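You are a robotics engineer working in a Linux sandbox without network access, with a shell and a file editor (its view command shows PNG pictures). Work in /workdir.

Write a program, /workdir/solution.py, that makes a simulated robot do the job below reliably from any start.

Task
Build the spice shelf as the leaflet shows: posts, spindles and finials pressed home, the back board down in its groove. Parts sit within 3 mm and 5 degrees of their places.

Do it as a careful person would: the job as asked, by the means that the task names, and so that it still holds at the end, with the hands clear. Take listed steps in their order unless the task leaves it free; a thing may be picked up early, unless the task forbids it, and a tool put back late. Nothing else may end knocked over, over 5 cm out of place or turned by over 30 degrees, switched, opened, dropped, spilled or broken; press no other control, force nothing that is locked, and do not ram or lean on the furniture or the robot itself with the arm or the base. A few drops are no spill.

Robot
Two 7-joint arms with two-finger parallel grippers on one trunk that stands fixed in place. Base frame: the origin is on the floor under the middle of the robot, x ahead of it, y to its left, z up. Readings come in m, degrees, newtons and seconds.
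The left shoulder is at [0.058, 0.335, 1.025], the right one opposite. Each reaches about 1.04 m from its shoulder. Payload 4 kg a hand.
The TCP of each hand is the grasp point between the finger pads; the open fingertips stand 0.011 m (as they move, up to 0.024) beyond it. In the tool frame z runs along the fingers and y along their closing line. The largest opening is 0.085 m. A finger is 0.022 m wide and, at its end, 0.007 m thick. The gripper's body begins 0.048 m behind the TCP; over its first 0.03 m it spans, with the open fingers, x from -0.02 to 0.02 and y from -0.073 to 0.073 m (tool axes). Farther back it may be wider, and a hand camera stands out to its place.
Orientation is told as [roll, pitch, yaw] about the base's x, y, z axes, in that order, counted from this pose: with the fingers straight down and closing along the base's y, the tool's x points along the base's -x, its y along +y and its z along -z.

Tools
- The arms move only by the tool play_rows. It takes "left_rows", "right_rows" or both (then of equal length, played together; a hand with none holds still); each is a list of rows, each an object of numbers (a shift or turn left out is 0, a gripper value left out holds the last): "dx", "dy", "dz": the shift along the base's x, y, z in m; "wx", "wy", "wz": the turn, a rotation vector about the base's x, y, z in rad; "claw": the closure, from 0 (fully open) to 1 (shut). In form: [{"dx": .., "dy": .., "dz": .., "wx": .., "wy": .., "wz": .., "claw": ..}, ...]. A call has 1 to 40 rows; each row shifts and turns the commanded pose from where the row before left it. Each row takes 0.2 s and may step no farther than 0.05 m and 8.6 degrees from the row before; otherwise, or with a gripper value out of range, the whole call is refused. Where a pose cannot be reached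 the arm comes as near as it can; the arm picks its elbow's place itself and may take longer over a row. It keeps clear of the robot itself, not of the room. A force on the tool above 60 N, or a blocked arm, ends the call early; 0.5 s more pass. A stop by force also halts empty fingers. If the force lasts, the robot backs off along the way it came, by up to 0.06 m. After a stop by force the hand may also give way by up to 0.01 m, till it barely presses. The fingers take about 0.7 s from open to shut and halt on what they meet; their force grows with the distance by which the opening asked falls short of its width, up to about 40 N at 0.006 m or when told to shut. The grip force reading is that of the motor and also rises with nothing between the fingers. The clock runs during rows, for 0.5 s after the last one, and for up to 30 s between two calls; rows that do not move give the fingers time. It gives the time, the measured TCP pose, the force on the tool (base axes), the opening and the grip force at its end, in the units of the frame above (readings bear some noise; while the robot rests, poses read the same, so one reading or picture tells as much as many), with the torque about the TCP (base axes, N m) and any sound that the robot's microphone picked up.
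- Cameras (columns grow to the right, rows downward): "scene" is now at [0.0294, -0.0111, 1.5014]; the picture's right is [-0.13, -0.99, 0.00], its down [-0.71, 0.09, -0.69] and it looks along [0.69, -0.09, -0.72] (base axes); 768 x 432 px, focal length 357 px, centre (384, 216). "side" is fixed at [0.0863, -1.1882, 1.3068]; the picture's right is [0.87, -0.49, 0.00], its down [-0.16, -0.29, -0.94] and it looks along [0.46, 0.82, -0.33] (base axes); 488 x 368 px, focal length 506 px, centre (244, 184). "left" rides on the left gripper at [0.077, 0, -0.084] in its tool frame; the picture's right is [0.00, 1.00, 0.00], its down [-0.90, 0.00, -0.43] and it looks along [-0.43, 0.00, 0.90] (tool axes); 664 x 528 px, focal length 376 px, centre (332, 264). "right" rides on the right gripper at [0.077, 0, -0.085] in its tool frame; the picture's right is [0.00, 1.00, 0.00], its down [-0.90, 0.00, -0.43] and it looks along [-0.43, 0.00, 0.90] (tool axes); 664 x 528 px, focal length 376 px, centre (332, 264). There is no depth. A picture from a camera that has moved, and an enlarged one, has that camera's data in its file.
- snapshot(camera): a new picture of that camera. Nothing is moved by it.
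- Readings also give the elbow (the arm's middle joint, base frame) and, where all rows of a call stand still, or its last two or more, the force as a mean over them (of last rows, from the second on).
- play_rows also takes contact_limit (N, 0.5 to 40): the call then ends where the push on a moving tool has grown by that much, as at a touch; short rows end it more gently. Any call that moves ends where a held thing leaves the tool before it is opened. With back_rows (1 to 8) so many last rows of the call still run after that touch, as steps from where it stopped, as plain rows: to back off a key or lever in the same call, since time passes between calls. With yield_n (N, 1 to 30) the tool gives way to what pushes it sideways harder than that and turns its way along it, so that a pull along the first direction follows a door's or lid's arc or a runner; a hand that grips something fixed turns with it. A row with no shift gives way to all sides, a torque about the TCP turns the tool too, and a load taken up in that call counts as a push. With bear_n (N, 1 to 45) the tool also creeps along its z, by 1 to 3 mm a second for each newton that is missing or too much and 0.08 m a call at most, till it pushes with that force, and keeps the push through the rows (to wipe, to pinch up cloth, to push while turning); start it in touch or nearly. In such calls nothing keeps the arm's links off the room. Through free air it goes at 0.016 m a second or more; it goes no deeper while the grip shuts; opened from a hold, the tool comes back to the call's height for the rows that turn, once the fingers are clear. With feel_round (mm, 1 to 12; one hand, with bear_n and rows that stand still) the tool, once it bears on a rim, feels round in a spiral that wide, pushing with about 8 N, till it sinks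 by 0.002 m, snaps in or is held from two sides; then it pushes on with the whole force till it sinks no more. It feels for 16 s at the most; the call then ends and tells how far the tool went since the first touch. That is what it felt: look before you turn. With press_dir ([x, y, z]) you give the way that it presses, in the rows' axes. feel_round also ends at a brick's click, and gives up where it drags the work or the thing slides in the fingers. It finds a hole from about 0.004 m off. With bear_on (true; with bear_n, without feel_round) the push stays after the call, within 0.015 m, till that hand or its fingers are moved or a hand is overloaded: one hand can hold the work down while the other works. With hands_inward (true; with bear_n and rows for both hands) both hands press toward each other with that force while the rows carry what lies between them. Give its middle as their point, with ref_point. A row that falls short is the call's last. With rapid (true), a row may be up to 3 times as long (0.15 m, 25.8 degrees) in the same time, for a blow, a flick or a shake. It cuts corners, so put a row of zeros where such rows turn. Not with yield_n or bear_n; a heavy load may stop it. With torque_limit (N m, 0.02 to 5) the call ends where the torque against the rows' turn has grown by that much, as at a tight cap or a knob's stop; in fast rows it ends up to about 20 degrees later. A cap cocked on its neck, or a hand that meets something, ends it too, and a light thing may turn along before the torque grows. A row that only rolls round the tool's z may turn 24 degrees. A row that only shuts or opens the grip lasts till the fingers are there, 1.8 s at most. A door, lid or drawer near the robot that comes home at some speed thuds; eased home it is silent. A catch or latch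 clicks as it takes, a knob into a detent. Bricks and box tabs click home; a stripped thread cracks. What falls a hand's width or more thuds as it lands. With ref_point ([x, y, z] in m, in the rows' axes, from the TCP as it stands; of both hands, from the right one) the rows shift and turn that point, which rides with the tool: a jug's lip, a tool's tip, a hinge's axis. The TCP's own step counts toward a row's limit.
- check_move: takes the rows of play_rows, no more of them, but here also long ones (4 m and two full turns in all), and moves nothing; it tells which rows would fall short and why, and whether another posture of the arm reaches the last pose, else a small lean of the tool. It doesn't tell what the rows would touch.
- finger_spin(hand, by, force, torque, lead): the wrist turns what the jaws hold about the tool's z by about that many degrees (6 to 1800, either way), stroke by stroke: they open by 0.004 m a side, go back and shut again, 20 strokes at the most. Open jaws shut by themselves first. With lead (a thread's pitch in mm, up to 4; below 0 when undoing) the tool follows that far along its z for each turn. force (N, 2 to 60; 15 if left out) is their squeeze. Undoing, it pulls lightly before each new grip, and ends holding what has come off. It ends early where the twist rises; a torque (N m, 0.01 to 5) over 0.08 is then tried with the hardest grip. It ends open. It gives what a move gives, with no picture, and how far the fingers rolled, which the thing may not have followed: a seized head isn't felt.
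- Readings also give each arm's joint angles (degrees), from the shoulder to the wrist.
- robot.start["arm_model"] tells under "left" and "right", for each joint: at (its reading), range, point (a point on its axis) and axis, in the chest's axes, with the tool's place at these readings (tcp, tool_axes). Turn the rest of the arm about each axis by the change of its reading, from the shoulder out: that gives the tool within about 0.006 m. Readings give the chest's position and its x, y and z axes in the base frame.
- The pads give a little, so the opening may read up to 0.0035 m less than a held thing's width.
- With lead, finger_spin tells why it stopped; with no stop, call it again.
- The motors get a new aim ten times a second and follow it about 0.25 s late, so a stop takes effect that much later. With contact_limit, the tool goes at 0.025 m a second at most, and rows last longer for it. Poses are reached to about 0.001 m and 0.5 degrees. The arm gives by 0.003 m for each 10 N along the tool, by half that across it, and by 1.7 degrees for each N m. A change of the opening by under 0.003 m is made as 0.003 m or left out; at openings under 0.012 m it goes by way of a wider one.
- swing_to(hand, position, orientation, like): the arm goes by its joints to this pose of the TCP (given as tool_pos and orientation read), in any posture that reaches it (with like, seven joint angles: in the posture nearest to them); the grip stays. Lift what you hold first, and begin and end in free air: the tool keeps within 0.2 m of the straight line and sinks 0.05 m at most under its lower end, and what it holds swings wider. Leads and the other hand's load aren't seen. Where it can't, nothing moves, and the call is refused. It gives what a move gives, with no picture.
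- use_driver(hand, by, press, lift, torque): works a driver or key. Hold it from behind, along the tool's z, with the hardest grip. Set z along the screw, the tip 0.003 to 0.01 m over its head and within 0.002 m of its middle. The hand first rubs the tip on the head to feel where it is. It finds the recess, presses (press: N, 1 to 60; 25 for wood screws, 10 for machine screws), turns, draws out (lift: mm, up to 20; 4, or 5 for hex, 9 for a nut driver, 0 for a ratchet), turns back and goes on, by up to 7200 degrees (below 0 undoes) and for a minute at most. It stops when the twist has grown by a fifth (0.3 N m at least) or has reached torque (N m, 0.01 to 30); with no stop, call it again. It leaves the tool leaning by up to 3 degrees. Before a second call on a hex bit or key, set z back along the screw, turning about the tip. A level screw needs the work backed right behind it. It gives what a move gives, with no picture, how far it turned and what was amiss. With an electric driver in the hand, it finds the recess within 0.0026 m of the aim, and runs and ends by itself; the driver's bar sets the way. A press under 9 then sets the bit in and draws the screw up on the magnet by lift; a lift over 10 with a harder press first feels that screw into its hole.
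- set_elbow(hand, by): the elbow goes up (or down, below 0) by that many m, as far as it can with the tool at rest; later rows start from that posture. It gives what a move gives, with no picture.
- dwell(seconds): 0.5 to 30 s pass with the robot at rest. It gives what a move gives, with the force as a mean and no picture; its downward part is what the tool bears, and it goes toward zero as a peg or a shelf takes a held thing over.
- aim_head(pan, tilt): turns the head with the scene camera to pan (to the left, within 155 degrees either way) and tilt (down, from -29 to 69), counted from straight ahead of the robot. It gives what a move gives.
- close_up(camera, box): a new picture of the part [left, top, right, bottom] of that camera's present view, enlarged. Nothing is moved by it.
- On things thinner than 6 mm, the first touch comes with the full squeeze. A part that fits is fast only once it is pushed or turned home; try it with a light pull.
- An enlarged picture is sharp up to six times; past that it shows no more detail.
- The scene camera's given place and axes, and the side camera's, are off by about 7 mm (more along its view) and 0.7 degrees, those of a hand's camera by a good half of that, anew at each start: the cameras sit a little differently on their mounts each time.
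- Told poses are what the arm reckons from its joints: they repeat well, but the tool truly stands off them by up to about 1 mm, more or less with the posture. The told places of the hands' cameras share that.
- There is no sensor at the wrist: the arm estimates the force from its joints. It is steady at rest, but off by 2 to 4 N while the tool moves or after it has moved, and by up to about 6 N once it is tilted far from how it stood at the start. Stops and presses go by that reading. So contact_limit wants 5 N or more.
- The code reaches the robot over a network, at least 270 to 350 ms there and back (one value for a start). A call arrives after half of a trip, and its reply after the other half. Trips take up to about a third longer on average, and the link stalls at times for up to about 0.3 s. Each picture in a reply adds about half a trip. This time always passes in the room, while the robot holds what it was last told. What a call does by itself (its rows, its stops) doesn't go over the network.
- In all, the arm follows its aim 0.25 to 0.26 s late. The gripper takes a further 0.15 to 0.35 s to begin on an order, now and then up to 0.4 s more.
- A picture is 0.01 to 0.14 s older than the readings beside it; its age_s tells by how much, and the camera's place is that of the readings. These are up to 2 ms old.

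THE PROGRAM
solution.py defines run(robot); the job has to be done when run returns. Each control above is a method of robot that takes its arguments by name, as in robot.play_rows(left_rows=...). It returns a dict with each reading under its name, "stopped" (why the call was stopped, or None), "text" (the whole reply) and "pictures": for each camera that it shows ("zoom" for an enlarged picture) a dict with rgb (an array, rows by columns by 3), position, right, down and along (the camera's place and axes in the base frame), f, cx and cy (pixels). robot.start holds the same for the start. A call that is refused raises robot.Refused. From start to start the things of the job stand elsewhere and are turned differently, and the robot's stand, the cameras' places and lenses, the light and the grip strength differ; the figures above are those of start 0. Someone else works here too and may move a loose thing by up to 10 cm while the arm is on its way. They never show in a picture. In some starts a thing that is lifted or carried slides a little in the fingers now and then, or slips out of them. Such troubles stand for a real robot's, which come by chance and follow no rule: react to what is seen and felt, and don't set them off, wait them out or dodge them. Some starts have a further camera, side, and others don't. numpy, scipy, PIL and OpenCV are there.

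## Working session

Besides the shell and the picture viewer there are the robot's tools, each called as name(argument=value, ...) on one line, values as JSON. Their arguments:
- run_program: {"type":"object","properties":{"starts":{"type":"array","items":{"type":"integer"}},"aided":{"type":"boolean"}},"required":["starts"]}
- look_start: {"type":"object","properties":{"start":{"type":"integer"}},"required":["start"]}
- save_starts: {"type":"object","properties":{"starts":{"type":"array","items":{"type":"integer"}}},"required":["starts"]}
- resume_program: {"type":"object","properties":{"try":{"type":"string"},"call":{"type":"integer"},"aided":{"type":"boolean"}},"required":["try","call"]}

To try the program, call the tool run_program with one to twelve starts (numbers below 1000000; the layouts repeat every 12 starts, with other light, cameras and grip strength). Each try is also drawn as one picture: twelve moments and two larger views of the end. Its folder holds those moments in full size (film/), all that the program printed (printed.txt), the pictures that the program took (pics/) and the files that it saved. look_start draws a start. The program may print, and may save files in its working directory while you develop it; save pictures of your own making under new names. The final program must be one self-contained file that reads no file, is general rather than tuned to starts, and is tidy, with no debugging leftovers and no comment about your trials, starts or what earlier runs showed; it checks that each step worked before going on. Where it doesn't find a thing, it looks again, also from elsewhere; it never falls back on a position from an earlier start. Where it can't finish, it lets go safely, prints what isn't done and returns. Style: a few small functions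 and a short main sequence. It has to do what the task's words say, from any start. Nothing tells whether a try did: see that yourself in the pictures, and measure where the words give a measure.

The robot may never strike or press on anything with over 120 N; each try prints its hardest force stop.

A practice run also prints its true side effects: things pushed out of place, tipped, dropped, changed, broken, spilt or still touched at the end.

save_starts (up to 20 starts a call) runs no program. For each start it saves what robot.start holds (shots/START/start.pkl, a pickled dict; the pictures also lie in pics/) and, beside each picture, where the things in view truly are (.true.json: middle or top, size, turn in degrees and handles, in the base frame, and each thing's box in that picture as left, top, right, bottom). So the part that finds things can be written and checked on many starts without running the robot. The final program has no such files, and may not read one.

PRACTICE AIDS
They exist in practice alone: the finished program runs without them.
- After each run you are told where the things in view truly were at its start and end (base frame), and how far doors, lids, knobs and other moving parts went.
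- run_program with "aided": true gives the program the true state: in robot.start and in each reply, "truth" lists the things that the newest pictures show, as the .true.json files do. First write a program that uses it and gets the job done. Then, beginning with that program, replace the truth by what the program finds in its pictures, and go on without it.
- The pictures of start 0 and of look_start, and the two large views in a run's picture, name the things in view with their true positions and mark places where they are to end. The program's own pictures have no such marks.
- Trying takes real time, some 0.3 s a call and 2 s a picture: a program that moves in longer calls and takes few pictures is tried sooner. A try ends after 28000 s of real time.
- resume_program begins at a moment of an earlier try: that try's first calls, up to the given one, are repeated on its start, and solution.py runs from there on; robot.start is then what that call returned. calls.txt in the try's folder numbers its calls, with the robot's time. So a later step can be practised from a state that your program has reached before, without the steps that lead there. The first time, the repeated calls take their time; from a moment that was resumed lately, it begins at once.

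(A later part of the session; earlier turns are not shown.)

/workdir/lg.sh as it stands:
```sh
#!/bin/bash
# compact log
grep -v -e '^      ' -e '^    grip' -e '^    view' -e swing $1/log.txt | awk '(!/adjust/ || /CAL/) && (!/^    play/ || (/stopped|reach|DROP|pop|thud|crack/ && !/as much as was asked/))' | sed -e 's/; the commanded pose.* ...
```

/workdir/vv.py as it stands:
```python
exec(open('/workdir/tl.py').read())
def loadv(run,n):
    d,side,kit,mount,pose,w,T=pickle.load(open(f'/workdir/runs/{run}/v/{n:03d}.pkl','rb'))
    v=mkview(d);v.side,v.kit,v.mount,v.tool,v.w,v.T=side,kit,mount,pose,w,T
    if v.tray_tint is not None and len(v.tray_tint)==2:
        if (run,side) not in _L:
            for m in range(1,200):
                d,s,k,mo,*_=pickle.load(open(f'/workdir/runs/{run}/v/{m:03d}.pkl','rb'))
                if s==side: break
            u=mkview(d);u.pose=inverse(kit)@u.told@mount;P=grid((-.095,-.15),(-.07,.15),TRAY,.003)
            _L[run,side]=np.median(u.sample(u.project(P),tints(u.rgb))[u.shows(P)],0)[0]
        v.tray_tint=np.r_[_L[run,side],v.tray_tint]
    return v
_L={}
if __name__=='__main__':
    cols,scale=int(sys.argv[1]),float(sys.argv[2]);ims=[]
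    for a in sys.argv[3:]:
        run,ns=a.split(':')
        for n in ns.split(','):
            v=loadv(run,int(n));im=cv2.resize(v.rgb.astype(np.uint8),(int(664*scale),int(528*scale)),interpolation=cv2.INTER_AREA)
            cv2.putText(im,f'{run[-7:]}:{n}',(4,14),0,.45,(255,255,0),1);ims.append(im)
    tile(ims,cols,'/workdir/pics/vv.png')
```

run_program(starts=[9,15,16,22,23,25,32,41], aided=true)

```text
start 9: the program ran to its end; ended at 708 s after 348 calls; force stops 0; side effects: none; picture: runs/014_start9/film.png
truly, at the start (base frame, m): gallery rail middle [0.605, -0.03, 0.77], turned -90.0 degrees; arched back board middle [0.825, -0.03, 0.796], turned -90.0 degrees; turned spindle middle [0.675, 0.34, 0.786], turned -90.0 degrees; turned spindle middle [0.675, 0.294, 0.786], turned -90.0 degrees; turned spindle middle [0.675, 0.248, 0.786], turned -90.0 degrees; turned spindle middle [0.675, 0.202, 0.786], turned -90.0 degrees; turned spindle middle [0.75, 0.317, 0.786], turned -90.0 degrees; turned spindle middle [0.75, 0.271, 0.786], turned -90.0 degrees; turned spindle middle [0.75, 0.225, 0.786], turned -90.0 degrees; corner post middle [0.815, -0.225, 0.762], turned 169.0 degrees; brass finial middle [0.521, -0.019, 0.75], turned -111.0 degrees; corner post middle [0.782, -0.35, 0.762], turned -146.0 degrees; brass finial middle [0.67, -0.36, 0.763], turned -90.0 degrees; lettered mug middle [0.44, 0.995, 0.978], turned -38.0 degrees; oak shelf board middle [0.715, -0.03, 0.761], turned -90.0 degrees; shelf kit board middle [0.715, -0.03, 0.756], turned -90.0 degrees
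truly, at the end (base frame, m): gallery rail middle [0.678, -0.03, 0.821], turned -90.0 degrees; arched back board middle [0.753, -0.029, 0.804], turned -90.0 degrees; turned spindle middle [0.678, 0.051, 0.793], turned -151.0 degrees; turned spindle middle [0.678, -0.029, 0.793], turned -159.0 degrees; turned spindle middle [0.678, -0.109, 0.793], turned -153.0 degrees; turned spindle middle [0.678, -0.149, 0.793], turned 178.0 degrees; turned spindle middle [0.678, 0.011, 0.793], turned -100.0 degrees; turned spindle middle [0.678, 0.091, 0.793], turned -147.0 degrees; turned spindle middle [0.678, -0.069, 0.793], turned -161.0 degrees; corner post middle [0.678, -0.191, 0.799], turned -100.0 degrees; brass finial middle [0.678, -0.191, 0.839], turned -56.0 degrees; corner post middle [0.678, 0.133, 0.799], turned -139.0 degrees; brass finial middle [0.678, 0.133, 0.839], turned -34.0 degrees

start 15: the program ran to its end; ended at 638 s after 277 calls; force stops 0; side effects: none; picture: runs/014_start15/film.png
truly, at the start (base frame, m): gallery rail middle [0.605, -0.03, 0.77], turned -90.0 degrees; arched back board middle [0.825, -0.03, 0.796], turned -90.0 degrees; turned spindle middle [0.675, 0.34, 0.786], turned -90.0 degrees; turned spindle middle [0.675, 0.294, 0.786], turned -90.0 degrees; turned spindle middle [0.675, 0.248, 0.786], turned -90.0 degrees; turned spindle middle [0.675, 0.202, 0.786], turned -90.0 degrees; turned spindle middle [0.75, 0.317, 0.786], turned -90.0 degrees; turned spindle middle [0.75, 0.271, 0.786], turned -90.0 degrees; turned spindle middle [0.75, 0.225, 0.786], turned -90.0 degrees; corner post middle [0.773, -0.259, 0.762], turned 31.0 degrees; brass finial middle [0.592, -0.266, 0.763], turned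 -162.0 degrees; corner post middle [0.788, -0.389, 0.762], turned 91.0 degrees; brass finial middle [0.703, -0.298, 0.763], turned 18.0 degrees; oak shelf board middle [0.715, -0.03, 0.761], turned -90.0 degrees; shelf kit board middle [0.715, -0.03, 0.756], turned -90.0 degrees
truly, at the end (base frame, m): gallery rail middle [0.607, -0.028, 0.77], turned -90.0 degrees; arched back board middle [0.826, -0.026, 0.796], turned -90.0 degrees; turned spindle middle [0.679, -0.107, 0.793], turned -136.0 degrees; turned spindle middle [0.676, 0.297, 0.786], turned -89.0 degrees; turned spindle middle [0.644, -0.093, 0.758], turned -8.0 degrees; turned spindle middle [0.679, -0.147, 0.793], turned 178.0 degrees; turned spindle middle [0.643, -0.086, 0.771], turned -128.0 degrees; turned spindle middle [0.672, -0.025, 0.776], turned -73.0 degrees; turned spindle middle [0.667, -0.132, 0.776], turned 83.0 degrees; corner post middle [0.678, 0.135, 0.799], turned -51.0 degrees; brass finial middle [0.594, -0.264, 0.763], turned -161.0 degrees; corner post middle [0.679, -0.189, 0.799], turned 174.0 degrees; brass finial middle [0.706, -0.295, 0.763], turned 18.0 degrees

start 16: the program ran to its end; ended at 609 s after 311 calls; force stops 0; side effects: none; picture: runs/014_start16/film.png
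truly, at the start (base frame, m): gallery rail middle [0.605, -0.03, 0.77], turned -90.0 degrees; arched back board middle [0.825, -0.03, 0.796], turned -90.0 degrees; turned spindle middle [0.675, 0.34, 0.786], turned -90.0 degrees; turned spindle middle [0.675, 0.294, 0.786], turned -90.0 degrees; turned spindle middle [0.675, 0.248, 0.786], turned -90.0 degrees; turned spindle middle [0.675, 0.202, 0.786], turned -90.0 degrees; turned spindle middle [0.75, 0.317, 0.786], turned -90.0 degrees; turned spindle middle [0.75, 0.271, 0.786], turned -90.0 degrees; turned spindle middle [0.75, 0.225, 0.786], turned -90.0 degrees; corner post middle [0.842, -0.239, 0.762], turned 142.0 degrees; brass finial middle [0.514, -0.22, 0.75], turned 90.0 degrees; corner post middle [0.785, -0.429, 0.762], turned 4.0 degrees; brass finial middle [0.646, -0.257, 0.763], turned 108.0 degrees; oak shelf board middle [0.715, -0.03, 0.761], turned -90.0 degrees; shelf kit board middle [0.715, -0.03, 0.756], turned -90.0 degrees
truly, at the end (base frame, m): gallery rail middle [0.678, -0.03, 0.821], turned -90.0 degrees; arched back board middle [0.754, -0.029, 0.804], turned -90.0 degrees; turned spindle middle [0.678, 0.051, 0.793], turned -150.0 degrees; turned spindle middle [0.678, -0.029, 0.793], turned -161.0 degrees; turned spindle middle [0.678, -0.109, 0.793], turned -154.0 degrees; turned spindle middle [0.678, -0.149, 0.793], turned 178.0 degrees; turned spindle middle [0.678, 0.011, 0.793], turned -100.0 degrees; turned spindle middle [0.678, 0.091, 0.793], turned -149.0 degrees; turned spindle middle [0.678, -0.069, 0.793], turned -161.0 degrees; corner post middle [0.678, 0.133, 0.799], turned 162.0 degrees; brass finial middle [0.678, -0.191, 0.839], turned 155.0 degrees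; corner post middle [0.678, -0.191, 0.799], turned 174.0 degrees; brass finial middle [0.678, 0.133, 0.839], turned 118.0 degrees
truly, parts that move: laser bracket slides from 0 (shut) to 160 (open) mm: -0 at the start, -0 to -0 on the way, -0 at the end

start 22: the program ran to its end; ended at 602 s after 304 calls; force stops 0; side effects: none; picture: runs/014_start22/film.png
truly, at the start (base frame, m): gallery rail middle [0.605, -0.03, 0.77], turned -90.0 degrees; arched back board middle [0.825, -0.03, 0.796], turned -90.0 degrees; turned spindle middle [0.675, 0.34, 0.786], turned -90.0 degrees; turned spindle middle [0.675, 0.294, 0.786], turned -90.0 degrees; turned spindle middle [0.675, 0.248, 0.786], turned -90.0 degrees; turned spindle middle [0.675, 0.202, 0.786], turned -90.0 degrees; turned spindle middle [0.75, 0.317, 0.786], turned -90.0 degrees; turned spindle middle [0.75, 0.271, 0.786], turned -90.0 degrees; turned spindle middle [0.75, 0.225, 0.786], turned -90.0 degrees; corner post middle [0.739, -0.259, 0.762], turned 30.0 degrees; brass finial middle [0.576, -0.281, 0.763], turned 103.0 degrees; corner post middle [0.814, -0.345, 0.762], turned 154.0 degrees; brass finial middle [0.633, -0.299, 0.763], turned -27.0 degrees; oak shelf board middle [0.715, -0.03, 0.761], turned -90.0 degrees; shelf kit board middle [0.715, -0.03, 0.756], turned -90.0 degrees
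truly, at the end (base frame, m): gallery rail middle [0.676, -0.03, 0.821], turned -89.0 degrees; arched back board middle [0.752, -0.029, 0.804], turned -90.0 degrees; turned spindle middle [0.676, 0.05, 0.793], turned -150.0 degrees; turned spindle middle [0.676, -0.03, 0.793], turned -161.0 degrees; turned spindle middle [0.677, -0.11, 0.793], turned -151.0 degrees; turned spindle middle [0.677, -0.15, 0.793], turned 178.0 degrees; turned spindle middle [0.676, 0.01, 0.793], turned -100.0 degrees; turned spindle middle [0.675, 0.09, 0.793], turned -146.0 degrees; turned spindle middle [0.676, -0.07, 0.793], turned -159.0 degrees; corner post middle [0.677, -0.192, 0.799], turned 79.0 degrees; brass finial middle [0.675, 0.132, 0.839], turned 144.0 degrees; corner post middle [0.675, 0.132, 0.799], turned 161.0 degrees; brass finial middle [0.677, -0.192, 0.839], turned -22.0 degrees

start 23: the program ran to its end; ended at 601 s after 311 calls; force stops 0; side effects: none; picture: runs/014_start23/film.png
truly, at the start (base frame, m): gallery rail middle [0.605, -0.03, 0.77], turned -90.0 degrees; arched back board middle [0.825, -0.03, 0.796], turned -90.0 degrees; turned spindle middle [0.675, 0.34, 0.786], turned -90.0 degrees; turned spindle middle [0.675, 0.294, 0.786], turned -90.0 degrees; turned spindle middle [0.675, 0.248, 0.786], turned -90.0 degrees; turned spindle middle [0.675, 0.202, 0.786], turned -90.0 degrees; turned spindle middle [0.75, 0.317, 0.786], turned -90.0 degrees; turned spindle middle [0.75, 0.271, 0.786], turned -90.0 degrees; turned spindle middle [0.75, 0.225, 0.786], turned -90.0 degrees; corner post middle [0.798, -0.221, 0.762], turned -112.0 degrees; brass finial middle [0.597, -0.288, 0.763], turned 7.0 degrees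; corner post middle [0.768, -0.416, 0.762], turned 6.0 degrees; brass finial middle [0.619, -0.242, 0.763], turned -147.0 degrees; oak shelf board middle [0.715, -0.03, 0.761], turned -90.0 degrees; shelf kit board middle [0.715, -0.03, 0.756], turned -90.0 degrees
truly, at the end (base frame, m): gallery rail middle [0.678, -0.029, 0.821], turned -90.0 degrees; arched back board middle [0.754, -0.029, 0.804], turned -90.0 degrees; turned spindle middle [0.678, 0.051, 0.793], turned -150.0 degrees; turned spindle middle [0.678, -0.029, 0.793], turned -161.0 degrees; turned spindle middle [0.678, -0.109, 0.793], turned -152.0 degrees; turned spindle middle [0.678, -0.149, 0.793], turned 180.0 degrees; turned spindle middle [0.678, 0.011, 0.793], turned -100.0 degrees; turned spindle middle [0.678, 0.091, 0.793], turned -148.0 degrees; turned spindle middle [0.678, -0.069, 0.793], turned -160.0 degrees; corner post middle [0.678, -0.191, 0.799], turned 174.0 degrees; brass finial middle [0.678, -0.191, 0.839], turned 11.0 degrees; corner post middle [0.678, 0.133, 0.799], turned 175.0 degrees; brass finial middle [0.678, 0.133, 0.839], turned -118.0 degrees

start 25: the program ran to its end; ended at 554 s after 290 calls; force stops 0; side effects: none; picture: runs/014_start25/film.png
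truly, at the start (base frame, m): gallery rail middle [0.605, -0.03, 0.77], turned -90.0 degrees; arched back board middle [0.825, -0.03, 0.796], turned -90.0 degrees; turned spindle middle [0.675, 0.34, 0.786], turned -90.0 degrees; turned spindle middle [0.675, 0.294, 0.786], turned -90.0 degrees; turned spindle middle [0.675, 0.248, 0.786], turned -90.0 degrees; turned spindle middle [0.675, 0.202, 0.786], turned -90.0 degrees; turned spindle middle [0.75, 0.317, 0.786], turned -90.0 degrees; turned spindle middle [0.75, 0.271, 0.786], turned -90.0 degrees; turned spindle middle [0.75, 0.225, 0.786], turned -90.0 degrees; corner post middle [0.788, -0.261, 0.762], turned -67.0 degrees; brass finial middle [0.58, -0.295, 0.763], turned -64.0 degrees; corner post middle [0.831, -0.405, 0.762], turned 158.0 degrees; brass finial middle [0.73, -0.253, 0.763], turned 152.0 degrees; lettered mug middle [0.44, 0.995, 0.978], turned -38.0 degrees; oak shelf board middle [0.715, -0.03, 0.761], turned -90.0 degrees; shelf kit board middle [0.715, -0.03, 0.756], turned -90.0 degrees
truly, at the end (base frame, m): gallery rail middle [0.678, -0.03, 0.821], turned -90.0 degrees; arched back board middle [0.753, -0.029, 0.804], turned -90.0 degrees; turned spindle middle [0.677, 0.05, 0.793], turned -148.0 degrees; turned spindle middle [0.677, -0.03, 0.793], turned -160.0 degrees; turned spindle middle [0.678, -0.11, 0.793], turned -151.0 degrees; turned spindle middle [0.678, -0.15, 0.793], turned 179.0 degrees; turned spindle middle [0.677, 0.01, 0.793], turned -99.0 degrees; turned spindle middle [0.677, 0.09, 0.793], turned -147.0 degrees; turned spindle middle [0.678, -0.07, 0.793], turned -160.0 degrees; corner post middle [0.678, -0.192, 0.799], turned -168.0 degrees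; brass finial middle [0.677, 0.132, 0.839], turned -31.0 degrees; corner post middle [0.677, 0.132, 0.799], turned -128.0 degrees; brass finial middle [0.678, -0.192, 0.839], turned -145.0 degrees
truly, parts that move: laser bracket slides from 0 (shut) to 160 (open) mm: -0 at the start, -0 to -0 on the way, -0 at the end

start 32: the program ran to its end; ended at 583 s after 312 calls; force stops 0; side effects: none; picture: runs/014_start32/film.png
truly, at the start (base frame, m): gallery rail middle [0.605, -0.08, 0.77], turned -90.0 degrees; arched back board middle [0.825, -0.08, 0.796], turned -90.0 degrees; turned spindle middle [0.675, 0.29, 0.786], turned -90.0 degrees; turned spindle middle [0.675, 0.244, 0.786], turned -90.0 degrees; turned spindle middle [0.675, 0.198, 0.786], turned -90.0 degrees; turned spindle middle [0.675, 0.152, 0.786], turned -90.0 degrees; turned spindle middle [0.75, 0.267, 0.786], turned -90.0 degrees; turned spindle middle [0.75, 0.221, 0.786], turned -90.0 degrees; turned spindle middle [0.75, 0.175, 0.786], turned -90.0 degrees; corner post middle [0.84, -0.38, 0.762], turned 162.0 degrees; brass finial middle [0.597, -0.281, 0.763], turned -70.0 degrees; corner post middle [0.807, -0.411, 0.762], turned -127.0 degrees; brass finial middle [0.705, -0.315, 0.763], turned -178.0 degrees; lettered mug middle [0.44, 0.945, 0.978], turned -38.0 degrees
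truly, at the end (base frame, m): gallery rail middle [0.678, -0.079, 0.821], turned -90.0 degrees; arched back board middle [0.754, -0.079, 0.804], turned -90.0 degrees; turned spindle middle [0.678, 0.001, 0.793], turned -100.0 degrees; turned spindle middle [0.678, 0.041, 0.793], turned -140.0 degrees; turned spindle middle [0.678, -0.159, 0.793], turned -152.0 degrees; turned spindle middle [0.678, -0.199, 0.793], turned -149.0 degrees; turned spindle middle [0.678, -0.039, 0.793], turned -117.0 degrees; turned spindle middle [0.678, -0.079, 0.793], turned 178.0 degrees; turned spindle middle [0.678, -0.119, 0.793], turned -149.0 degrees; corner post middle [0.678, 0.083, 0.799], turned 173.0 degrees; brass finial middle [0.678, 0.083, 0.839], turned -41.0 degrees; corner post middle [0.678, -0.241, 0.799], turned 12.0 degrees; brass finial middle [0.678, -0.241, 0.839], turned -169.0 degrees

start 41: the program ran to its end; ended at 648 s after 305 calls; force stops 0; side effects: none; picture: runs/014_start41/film.png
truly, at the start (base frame, m): gallery rail middle [0.52, 0.406, 0.77], turned -45.0 degrees; arched back board middle [0.675, 0.562, 0.796], turned -45.0 degrees; turned spindle middle [0.308, 0.718, 0.786], turned -45.0 degrees; turned spindle middle [0.34, 0.685, 0.786], turned -45.0 degrees; turned spindle middle [0.373, 0.653, 0.786], turned -45.0 degrees; turned spindle middle [0.405, 0.62, 0.786], turned -45.0 degrees; turned spindle middle [0.377, 0.754, 0.786], turned -45.0 degrees; turned spindle middle [0.41, 0.722, 0.786], turned -45.0 degrees; turned spindle middle [0.442, 0.689, 0.786], turned -45.0 degrees; corner post middle [0.856, 0.369, 0.762], turned 122.0 degrees; brass finial middle [0.692, 0.235, 0.763], turned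 135.0 degrees; corner post middle [0.905, 0.345, 0.762], turned -154.0 degrees; brass finial middle [0.718, 0.315, 0.763], turned 54.0 degrees; oak shelf board middle [0.598, 0.484, 0.761], turned -45.0 degrees; shelf kit board middle [0.598, 0.484, 0.756], turned -45.0 degrees
truly, at the end (base frame, m): gallery rail middle [0.571, 0.458, 0.821], turned -45.0 degrees; arched back board middle [0.624, 0.512, 0.804], turned -45.0 degrees; turned spindle middle [0.514, 0.514, 0.793], turned -118.0 degrees; turned spindle middle [0.57, 0.458, 0.793], turned -146.0 degrees; turned spindle middle [0.542, 0.486, 0.793], turned -104.0 degrees; turned spindle middle [0.655, 0.373, 0.793], turned -62.0 degrees; turned spindle middle [0.485, 0.543, 0.793], turned -116.0 degrees; turned spindle middle [0.599, 0.43, 0.793], turned -148.0 degrees; turned spindle middle [0.627, 0.401, 0.793], turned -61.0 degrees; corner post middle [0.685, 0.344, 0.799], turned 168.0 degrees; brass finial middle [0.456, 0.572, 0.839], turned 178.0 degrees; corner post middle [0.456, 0.572, 0.799], turned 42.0 degrees; brass finial middle [0.685, 0.344, 0.839], turned 121.0 degrees; oak shelf board middle [0.597, 0.485, 0.761], turned -45.0 degrees; shelf kit board middle [0.598, 0.485, 0.756], turned -45.0 degrees
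```

```bash
cd /workdir; cp -r src src_v3
./lg.sh runs/014_start15 | awk '/PLAN spindle/{p=1} p' | cut -c1-750 | sed 's/PLAN spindle//;s/the left tool went since the first touch//g' | head -16; for s in 9 16 22 23 25 32 41; do echo == $s $(grep -e inhand runs/014_start$s/log.txt | awk '{gsub(/[][]/," "); if ($3*$3+$4*$4+$5*$5>5) print "slip", $0}') $(grep -c -e feel runs/014_start$s/log.txt) feel $(grep -c tamped runs/014_start$s/log.txt) tamp $(grep -c DROPPED runs/014_start$s/log.txt) drop; done
```

```text
 right direct w14 cost 1.2 part [-40. 232. 16.] ;pick 30 az 70 | place 30 az -20 ;shift [-2.2 0.4 0. ];took 12.5 [-15. 0. 38.1];holes 4;follow [-0.2 -0.1] 0.09;inhand 19 [0 0 0] tilt 0;touch [0.1 0.4 1.1];pressed [0.3 0.4 -0.2] True
 right direct w14 cost 1.3 part [-40. 278. 16.] ;pick 30 az 40 | place 30 az -20 ;shift [-1.7 0.4 0. ];took 12.5 [-16. 0. 37.7];play DROPPED r t 245.9 p [-89.5 -60.9 105.3] F [-2.6 0.6 0.7] w 0.0 stopped in row 18 : the held thing left the tool
 left direct w14 cost 1.4 part [35. 255. 16.] ;pick 20 az 20 | place 20 az -40 ;shift [-1. 0. 0.];took 12.5 [-11.5 0. 39.8];holes 5;follow [-0.5 0.6] 0.01;inhand 24 [1 0 0] tilt 0;touch [-0.1 0.2 4.5];feel l t 289.3 p [-41.7 -78.8 31.6] F [0. -0.4 7.7] w 12.5 : [-0.0019, 0.0002, -0.0003];holes 0;inhand 26 [1 0 0] tilt 4;touch [-5. 5.6 8.4];feel l t 312.1 p [-48.8 -67.4 32.4] F [0.4 -1.1 1.8] w 12.5 : [-0.0037, 0.0049, -0.0088] stopped in row 10 : it sank and bears again, or is held from two sides;pressed [-9.3 11.1 -5.5] False
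 right direct w0 cost 0.6 part [-38. -80. 22.] ;pick 0 az 0 | place 0 az 0 ;tamp [0.1 -0.1 -6.3];tamped [0. 0.1 -6.3] False
 left direct w14 cost 1.4 part [35. 301. 16.] ;pick 20 az 20 | place 20 az -40 ;shift [-6.1 9.1 0. ]
 left direct w14 cost 0.9 part [-40. 324. 16.] ;pick 20 az 20 | place 20 az -40 ;shift [-6.7 9.3 0. ]
 left direct w14 cost 0.9 part [29. 310. 16.] ;pick 20 az 33 | place 20 az -40 ;shift [0.2 -0.2 0. ];took 12.8 [-9.7 0. 39.4];holes 2;follow [-7.7 10.2] -0.06;inhand 32 [0 0 -1] tilt 0;touch [-0. 1.1 19.7];feel l t 385.8 p [-42.1 -75.5 40.1] F [1.9 -0.2 3.9] w 12.5 : [-0.0023, 0.0023, -0.0085] stopped in row 10 : it sank and bears again, or is held from two sides;pressed [-1.8 2.8 -2.6] False
 right direct w0 cost 0.6 part [-38. -80. 22.] ;pick 0 az 0 | place 0 az 0 ;tamp [1.1 0.2 9. ];tamped [8.2 6.9 -30.7] False
 left direct w14 cost 1.4 part [35. 347. 16.] ;pick 20 az -0 | place 20 az -40 ;shift [6.7 -7.8 0. ]
 left direct w14 cost 0.9 part [42. 339. 16.] ;pick 20 az -6 | place 20 az -40 ;shift [-0.1 0. 0. ];took 12.8 [-10.2 0. 39.8];holes 4;follow [8.8 -8.1] 0.21;inhand 37 [0 -1 -1] tilt 0;touch [-2.2 2.7 21.4];feel l t 489.0 p [-43.1 -74.9 46.7] F [0.3 1.5 9.1] w 12.5 : [-0.0015, 0.0018, -0.0054];holes 4;follow [-0.2 1.2] -0.03;inhand 39 [-12 0 0] tilt 24;touch [1. -0.9 16.2];feel l t 500.5 p [-44.4 -74.6 37.6] F [0.1 -2.1 2.4] w 12.5 : [-0.0042, 0.0037, -0.0097] stopped in row 10 : it sank and bears again, or is held from two sides;pressed [-5.5 4.8 -5. ] False
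 right direct w0 cost 0.6 part [-38. -80. 22.] ;pick 0 az 0 | place 0 az 0 ;tamp [-0.3 -0.4 -6.6];tamped [-0.2 -0.3 -6.3] False
 left direct w14 cost 1.4 part [-47. 333. 16.] ;pick 20 az 35 | place 20 az -40 
 left direct w14 cost 0.9 part [-40. 369. 16.] ;pick 20 az 3 | place 20 az -40 ;shift [-0.3 0.1 0. ];took 12.8 [-10.3 0. 39.5];holes 4;follow [1.1 -0.9] 0.11;inhand 44 [0 0 0] tilt 0;touch [0.3 -0.5 6.8];feel l t 590.0 p [-41.5 -75.9 32.7] F [-2.3 -0.5 9.2] w 12.8 : [-0.0006, 0.0021, -0.0003];holes 4;follow [-1.1 0.9] -0.06;inhand 46 [1 -1 0] tilt 0;touch [-0.2 -0.1 6.8];feel l t 600.0 p [-40.7 -78. 32.6] F [0.1 -1.3 2.3] w 12.8 : [0.0002, 0.0, -0.0057] stopped in row 9 : it sank and bears again, or is held from two sides;pressed [-0. -0. -0.] True;Stopped: no spindle can be gripped. Not done: the spindles, the rail, the finials, the back board.;
== 9 0 feel 2 tamp 0 drop
== 16 2 feel 0 tamp 0 drop
== 22 2 feel 0 tamp 0 drop
== 23 1 feel 1 tamp 0 drop
== 25 0 feel 0 tamp 0 drop
== 32 slip inhand 22 0 -2 -2 tilt 1 0 feel 1 tamp 0 drop
== 41 4 feel 0 tamp 0 drop
```

```bash
cd /workdir; python3 vv.py 3 0.65 014_start15:24,25,26,27,32,44; grep -e "view 2[3-7]" runs/014_start15/log.txt | sed 's/  */ /g'; grep -h "feel" runs/014_start15/log.txt | head -2 | sed 's/.*q \[[^]]*\]//' | cut -c1-400
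```

```text
 view 23 | spindle [ 34 301 16] tilt 0 | spindle [ 34 255 18] tilt 0
 view 24 | spindle [-72 -51 48] tilt 0
 view 25 | spindle [-68 -67 -12] tilt 90 | spindle [ -39 -120 24] tilt 0 | spindle [-39 -81 24] tilt 1
 view 26 | spindle [-84 -45 -12] tilt 90 | spindle [-74 -94 42] tilt 4 | spindle [-72 -54 40] tilt 4
 view 27
 the left tool went since the first touch: [-0.0019, 0.0002, -0.0003]
 the left tool went since the first touch: [-0.0037, 0.0049, -0.0088] stopped in row 10 (left hand): it sank and bears again, or is held from two sides; the commanded pose is now the measured one
```

View /workdir/pics/vv.png

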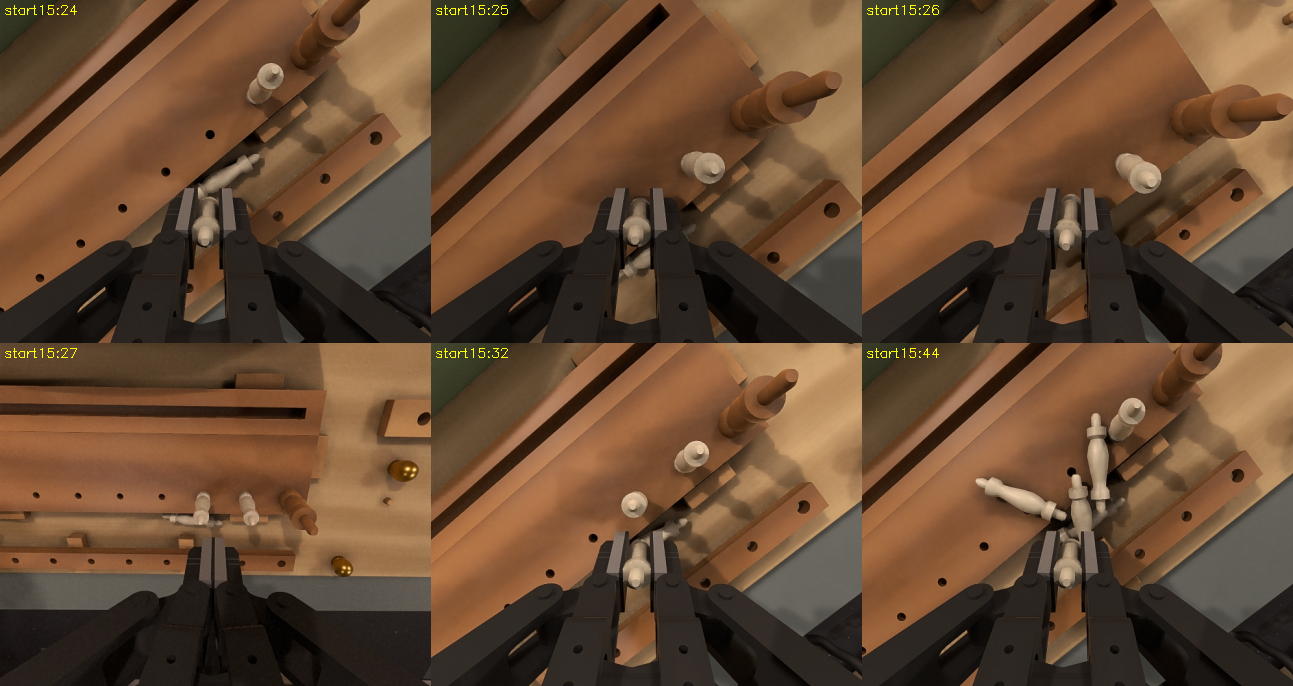

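```bash
cd /workdir && wc -l src/*.py && cat build.sh && cat src/a_base.py src/b_kit.py
```

```text
  148 src/a_base.py
  112 src/b_kit.py
  180 src/c_parts.py
  281 src/d_arm.py
   31 src/dev.py
  127 src/e_plan.py
  187 src/f_bench.py
  234 src/g_steps.py
   37 src/h_main.py
 1337 total
#!/bin/bash
cd /workdir; cat src/[a-z]_*.py src/dev.py "$@" > solution.py; python3 -m py_compile solution.py
"""Builds the spice shelf of the leaflet: posts, spindles, rail, finials and back board.

Everything is reckoned in the kit's frame: the origin is the middle of the shelf board's top,
x points from the rail toward the back board, y along the shelf to the left and z up (metres).
"""
import contextlib
import itertools

import cv2
import numpy as np
from scipy.ndimage import gaussian_filter1d
from scipy.optimize import least_squares, minimize
from scipy.spatial.transform import Rotation

X, Y, Z = np.eye(3)


class Unfinished(Exception):
    """A step can't be done."""


class Dropped(Exception):
    """The part has left the fingers."""


# ---------------------------------------------------------------- the kit's dimensions

SHELF_HEIGHT, TRAY, TABLE = 0.77, -0.018, -0.030
HOLE_Y = np.array([-0.162, -0.12, -0.08, -0.04, 0.0, 0.04, 0.08, 0.12, 0.162])
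HOLES = np.array([[-0.038, y, 0.0] for y in HOLE_Y])
HOLE_RADII = np.where(abs(HOLE_Y) > 0.15, 0.005, 0.0032)
SHOULDER, RAIL_THICKNESS, GROOVE_DEPTH = 0.045, 0.012, 0.01
RAIL_HOLES = HOLES * Y + RAIL_THICKNESS * Z
RAIL_RADII = np.where(abs(HOLE_Y) > 0.15, 0.0045, 0.0036)
RAIL_REST, RAIL_HOME = np.array([-0.11, 0, -0.006]), np.array([-0.038, 0, SHOULDER])
BOARD_REST, BOARD_HOME = np.array([0.11, 0, TRAY]), np.array([0.0375, 0, -GROOVE_DEPTH])
SPINDLE_RESTS = np.array([(-0.04, y, -0.006) for y in (0.232, 0.278, 0.324, 0.37)]
                         + [(0.035, y, -0.006) for y in (0.255, 0.301, 0.347)])
# Boxes as x from, x to, y from, y to, top. First those that a part can lie on: the shelf, the tray,
# the table and the holders. Then the pegs, the cleats and blocks, and the room for the leaflet.
FLOORS = np.array(
    [(-0.055, 0.055, -0.18, 0.18, 0), (-0.145, 0.145, -0.42, 0.42, TRAY), (-1, 1, -1, 1, TABLE),
     (0.02, 0.05, -0.36, -0.24, -0.006), (-0.055, -0.025, 0.21, 0.392, -0.006), (0.02, 0.05, 0.233, 0.369, -0.006)])
FIXTURES = np.r_[FLOORS, [(-0.045, -0.039, y - 0.003, y + 0.003, -0.009) for y in (-0.27, -0.33)],
                 [(-0.068, 0.068, y - 0.023, y + 0.023, -0.006) for y in (-0.127, 0.127)],
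                 [(-0.131, -0.089, y - 0.008, y + 0.008, 0.002) for y in (-0.06, 0.06)],
                 [(0.088, 0.132, y - 0.012, y + 0.012, 0.002) for y in (-0.12, 0.12)],
                 [(-0.02, 0.02, -0.194, 0.194, -0.006)],
                 [(x, 0.5, -0.33, 0.33, top) for x, top in ((0.165, 0.03), (0.185, 0.09), (0.21, 0.25))]]


# ---------------------------------------------------------------- geometry

def unit(v):
    return v / np.linalg.norm(v, axis=-1, keepdims=True)


def turn(rotvec):
    return Rotation.from_rotvec(rotvec).as_matrix()


def rotvec(R):
    return Rotation.from_matrix(R).as_rotvec()


def frame(R=np.eye(3), p=(0, 0, 0)):
    T = np.eye(4)
    T[:3, :3], T[:3, 3] = R, p
    return T


def inverse(T):
    return frame(T[:3, :3].T, -T[:3, :3].T @ T[:3, 3])


def apply(T, points):
    return np.asarray(points) @ T[:3, :3].T + T[:3, 3]


def shifted(T, by):
    return frame(T[:3, :3], T[:3, 3] + by)


def pivoted(T, rotation, point):
    return frame(turn(rotation), point) @ shifted(T, -point)


def heading(degrees):
    return np.array([np.cos(np.radians(degrees)), np.sin(np.radians(degrees)), 0.0])


def leaning(azimuth, tilt, roll=0.0):
    """Tool axes with the fingers leaning toward azimuth; at roll 0 the camera is on top."""
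    a, t, r = np.radians([azimuth, tilt, roll])
    return turn(a * Z) @ turn(-t * Y) @ np.diag([1.0, -1, -1]) @ turn(r * Z)


def corners(x0, x1, y0, y1, z0, z1):
    return np.array(list(itertools.product((x0, x1), (y0, y1), (z0, z1))))


def floor_under(point):
    x0, x1, y0, y1, top = FLOORS.T
    return top[(x0 < point[0]) & (point[0] < x1) & (y0 < point[1]) & (point[1] < y1)].max(initial=TABLE)


OAK = np.array([corners(-0.057, 0.057, -0.182, 0.182, TRAY, 0), corners(-0.122, -0.098, -0.178, 0.178, -0.008, 0.006)])


class View:
    """A picture with its camera's pose (right, down, along, position)."""

    def __init__(self, picture, correct=lambda T: T):
        axes = np.stack([picture["right"], picture["down"], picture["along"]], 1)
        self.told = frame(Rotation.from_matrix(axes).as_matrix(), picture["position"])
        self.pose = correct(self.told)
        self.f, self.centre = picture["f"], np.array([picture["cx"], picture["cy"]])
        self.rgb = np.asarray(picture["rgb"], np.float32)
        self.size = np.array(self.rgb.shape[1::-1])

    @property
    def eye(self):
        return self.pose[:3, 3]

    def project(self, points, pose=None):
        q = apply(inverse(self.pose if pose is None else pose), points)
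        return self.centre + self.f * q[..., :2] / np.maximum(q[..., 2:], 1e-3)

    def shows(self, points, border=3):
        uv = self.project(points)
        return ((uv > border) & (uv < self.size - border)).all(-1)

    def sample(self, uv, image=None):
        uv = np.asarray(uv, np.float32) - 0.5
        return cv2.remap(self.rgb if image is None else image, uv[..., 0], uv[..., 1],
                         cv2.INTER_LINEAR, borderMode=cv2.BORDER_REPLICATE)


def grid(low, high, z, step):
    xs, ys = (np.arange(a, b, step) for a, b in zip(low, high))
    return np.stack(np.broadcast_arrays(xs[:, None], ys[None], z), -1)


def tints(rgb):
    """Brightness, redness and yellowness on a log scale: light and colour cast only shift them."""
    r, g, b = np.moveaxis(np.log(rgb + 6.0), -1, 0)
    return np.stack([(r + g) / 2, r - g, g - b], -1).astype(np.float32)


# ---------------------------------------------------------------- finding the kit

def kit_template(points):
    """Redness and yellowness of the kit at points of its plane, seen from the robot's side."""
    x, y = points[..., 0], abs(points[..., 1])
    tint = np.zeros(x.shape + (2,), np.float32)
    tint[(abs(x + 0.015) < 0.143) & (y < 0.412)] = 0.21, 0.29
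    tint[(abs(x + 0.007) < 0.062) & (y < 0.18)] = 0.31, 0.23
    tint[(abs(x + 0.11) < 0.014) & (y < 0.176)] = 0.31, 0.23
    tint[(x > 0.095) & (x < 0.19 - 1.2 * y ** 2) & (y < 0.17)] = -0.05, 0.33
    return tint


def match_kit(view, height):
    """The kit's pose that fits a head picture (base frame) best, and how well it fits."""
    step, best = 0.005, (-1.0, None)
    floor = grid((-0.4, -1.4), (1.5, 1.4), height, step)
    seen = view.sample(view.project(floor), tints(view.rgb))[..., 1:].copy()
    seen[~view.shows(floor)] = 0
    around = grid((-0.52, -0.52), (0.52, 0.52), 0, step)
    for yaw in np.radians(np.arange(-90, 91, 3)):
        points = around @ turn(yaw * Z)
        mask = ((abs(points[..., 0]) < 0.2) & (abs(points[..., 1]) < 0.47)).astype(np.float32)
        model = kit_template(points)
        model = (model - model[mask > 0].mean(0)) * mask[..., None]
        sums = [cv2.matchTemplate(c, mask, cv2.TM_CCORR)
                for c in (seen[..., 0], seen[..., 1], (seen ** 2).sum(-1))]
        spread = sums[2] - (sums[0] ** 2 + sums[1] ** 2) / mask.sum()
        score = cv2.matchTemplate(seen, model, cv2.TM_CCORR) / np.sqrt(
            (model ** 2).sum() * np.maximum(spread, 0.005 * mask.sum()))
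        i, j = np.unravel_index(score.argmax(), score.shape)
        if score[i, j] > best[0]:
            best = score[i, j], frame(turn(yaw * Z), floor[i, j] + (0.52, 0.52, 0))
    return best


def find_kit(robot):
    """The kit's rough pose in the base frame; the head looks round for it if need be."""
    picture = robot.start["pictures"]["scene"]
    for pan in (0, 40, -40, 0):
        score, kit = match_kit(View(picture), SHELF_HEIGHT)
        print('kit', round(score, 2), kit[:3, 3]) #dev
        if score > 0.5:
            return kit
        robot.aim_head(pan=pan, tilt=45)
        picture = robot.snapshot(camera="scene")["pictures"]["scene"]
    raise Unfinished("the kit can't be found")


def find_rim(view, centre, radius, search):
    """The middle of the dark round hole nearest to centre, in its plane; None if it is hidden."""
    step = radius / 12
    points = centre + grid(*np.outer([-1, 1], [search + 1.6 * radius] * 2), 0, step)
    if not view.shows(centre, border=12):
        return None
    red = np.ascontiguousarray(view.rgb[..., 0])
    apart = np.hypot(*np.mgrid[-18:19, -18:19]) / 12
    inner, outer = (apart < 1) & (apart > 0.4), (apart > 1) & (apart < 1.5)
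    kernel = (outer / outer.sum() - inner / inner.sum()).astype(np.float32)
    contrast = cv2.matchTemplate(np.log(view.sample(view.project(points), red) + 8), kernel, cv2.TM_CCORR)
    i, j = np.unravel_index(contrast.argmax(), contrast.shape)
    if contrast[i, j] < 0.2:
        return None
    centre = points[i + 18, j + 18]
    rays = np.array([heading(a) for a in range(0, 360, 8)])
    basis = np.c_[rays[:, :2], np.ones(len(rays))]
    radii = radius + np.linspace(-0.0013, 0.0013, 53)
    for _ in range(2):
        lines = view.sample(view.project(centre + rays[:, None] * radii[:, None]), red)
        rise = np.maximum(gaussian_filter1d(lines, 2, order=1), 0) ** 4 + 1e-9
        edge = rise @ radii / rise.sum(1)
        fit = least_squares(lambda c: basis @ c - edge * 1e3, [0, 0, radius * 1e3], loss="cauchy", f_scale=0.1)
        centre = centre + np.r_[fit.x[:2], 0] / 1e3
    round_enough = np.percentile(abs(fit.fun), 80) < 0.2 and abs(fit.x[2] / 1e3 - radius) < 0.0007
    return centre if round_enough else None


def find_holes(view, holes, radii, search):
    """Those of the holes that a picture shows, and their pixels."""
    rims = [find_rim(view, hole, radius, search) for hole, radius in zip(holes, radii)]
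    seen = [i for i, rim in enumerate(rims) if rim is not None]
    return holes[seen], view.project(np.reshape([rims[i] for i in seen], (-1, 3)))


def fit_holes(view, holes, pixels, slack):
    """The motion that lays holes onto their pixels; slack is its likely shift and turn about their middle."""
    def motion(v):
        return frame(turn(v[3:]), holes.mean(0) + v[:3]) @ frame(p=-holes.mean(0))

    def misses(v):
        return np.r_[(view.project(apply(motion(v * slack), holes)) - pixels).ravel() / 0.4, v]

    return motion(least_squares(misses, np.zeros(6), loss="soft_l1").x * slack)


def match_holes(view):
    """The shift and turn that lay the model's two rows of holes onto those in a hand picture."""
    red = np.log(view.rgb[..., 0] + 8)
    radius = view.f * 0.003 / view.eye[2]
    spots = cv2.GaussianBlur(red, (0, 0), 1.6 * radius) - cv2.GaussianBlur(red, (0, 0), 0.7 * radius)
    spots = cv2.dilate(np.clip(spots, 0, 0.25), np.ones((5, 5), np.uint8))
    holes = np.r_[HOLES, HOLES + (-0.072, 0, 0.006)]
    best = -1.0, None
    for yaw, height in itertools.product(np.radians(np.arange(-4, 4.1, 0.5)), np.arange(-0.03, 0.031, 0.005)):
        shifts = grid((-0.06, -0.036), (0.06, 0.036), height, 0.002).reshape(-1, 1, 3)
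        points = holes @ turn(yaw * Z).T + shifts
        score = (view.sample(view.project(points), spots) * view.shows(points)).sum(1)
        if score.max() > best[0]:
            best = score.max(), frame(turn(yaw * Z), shifts[score.argmax(), 0])
    return best[1]
```

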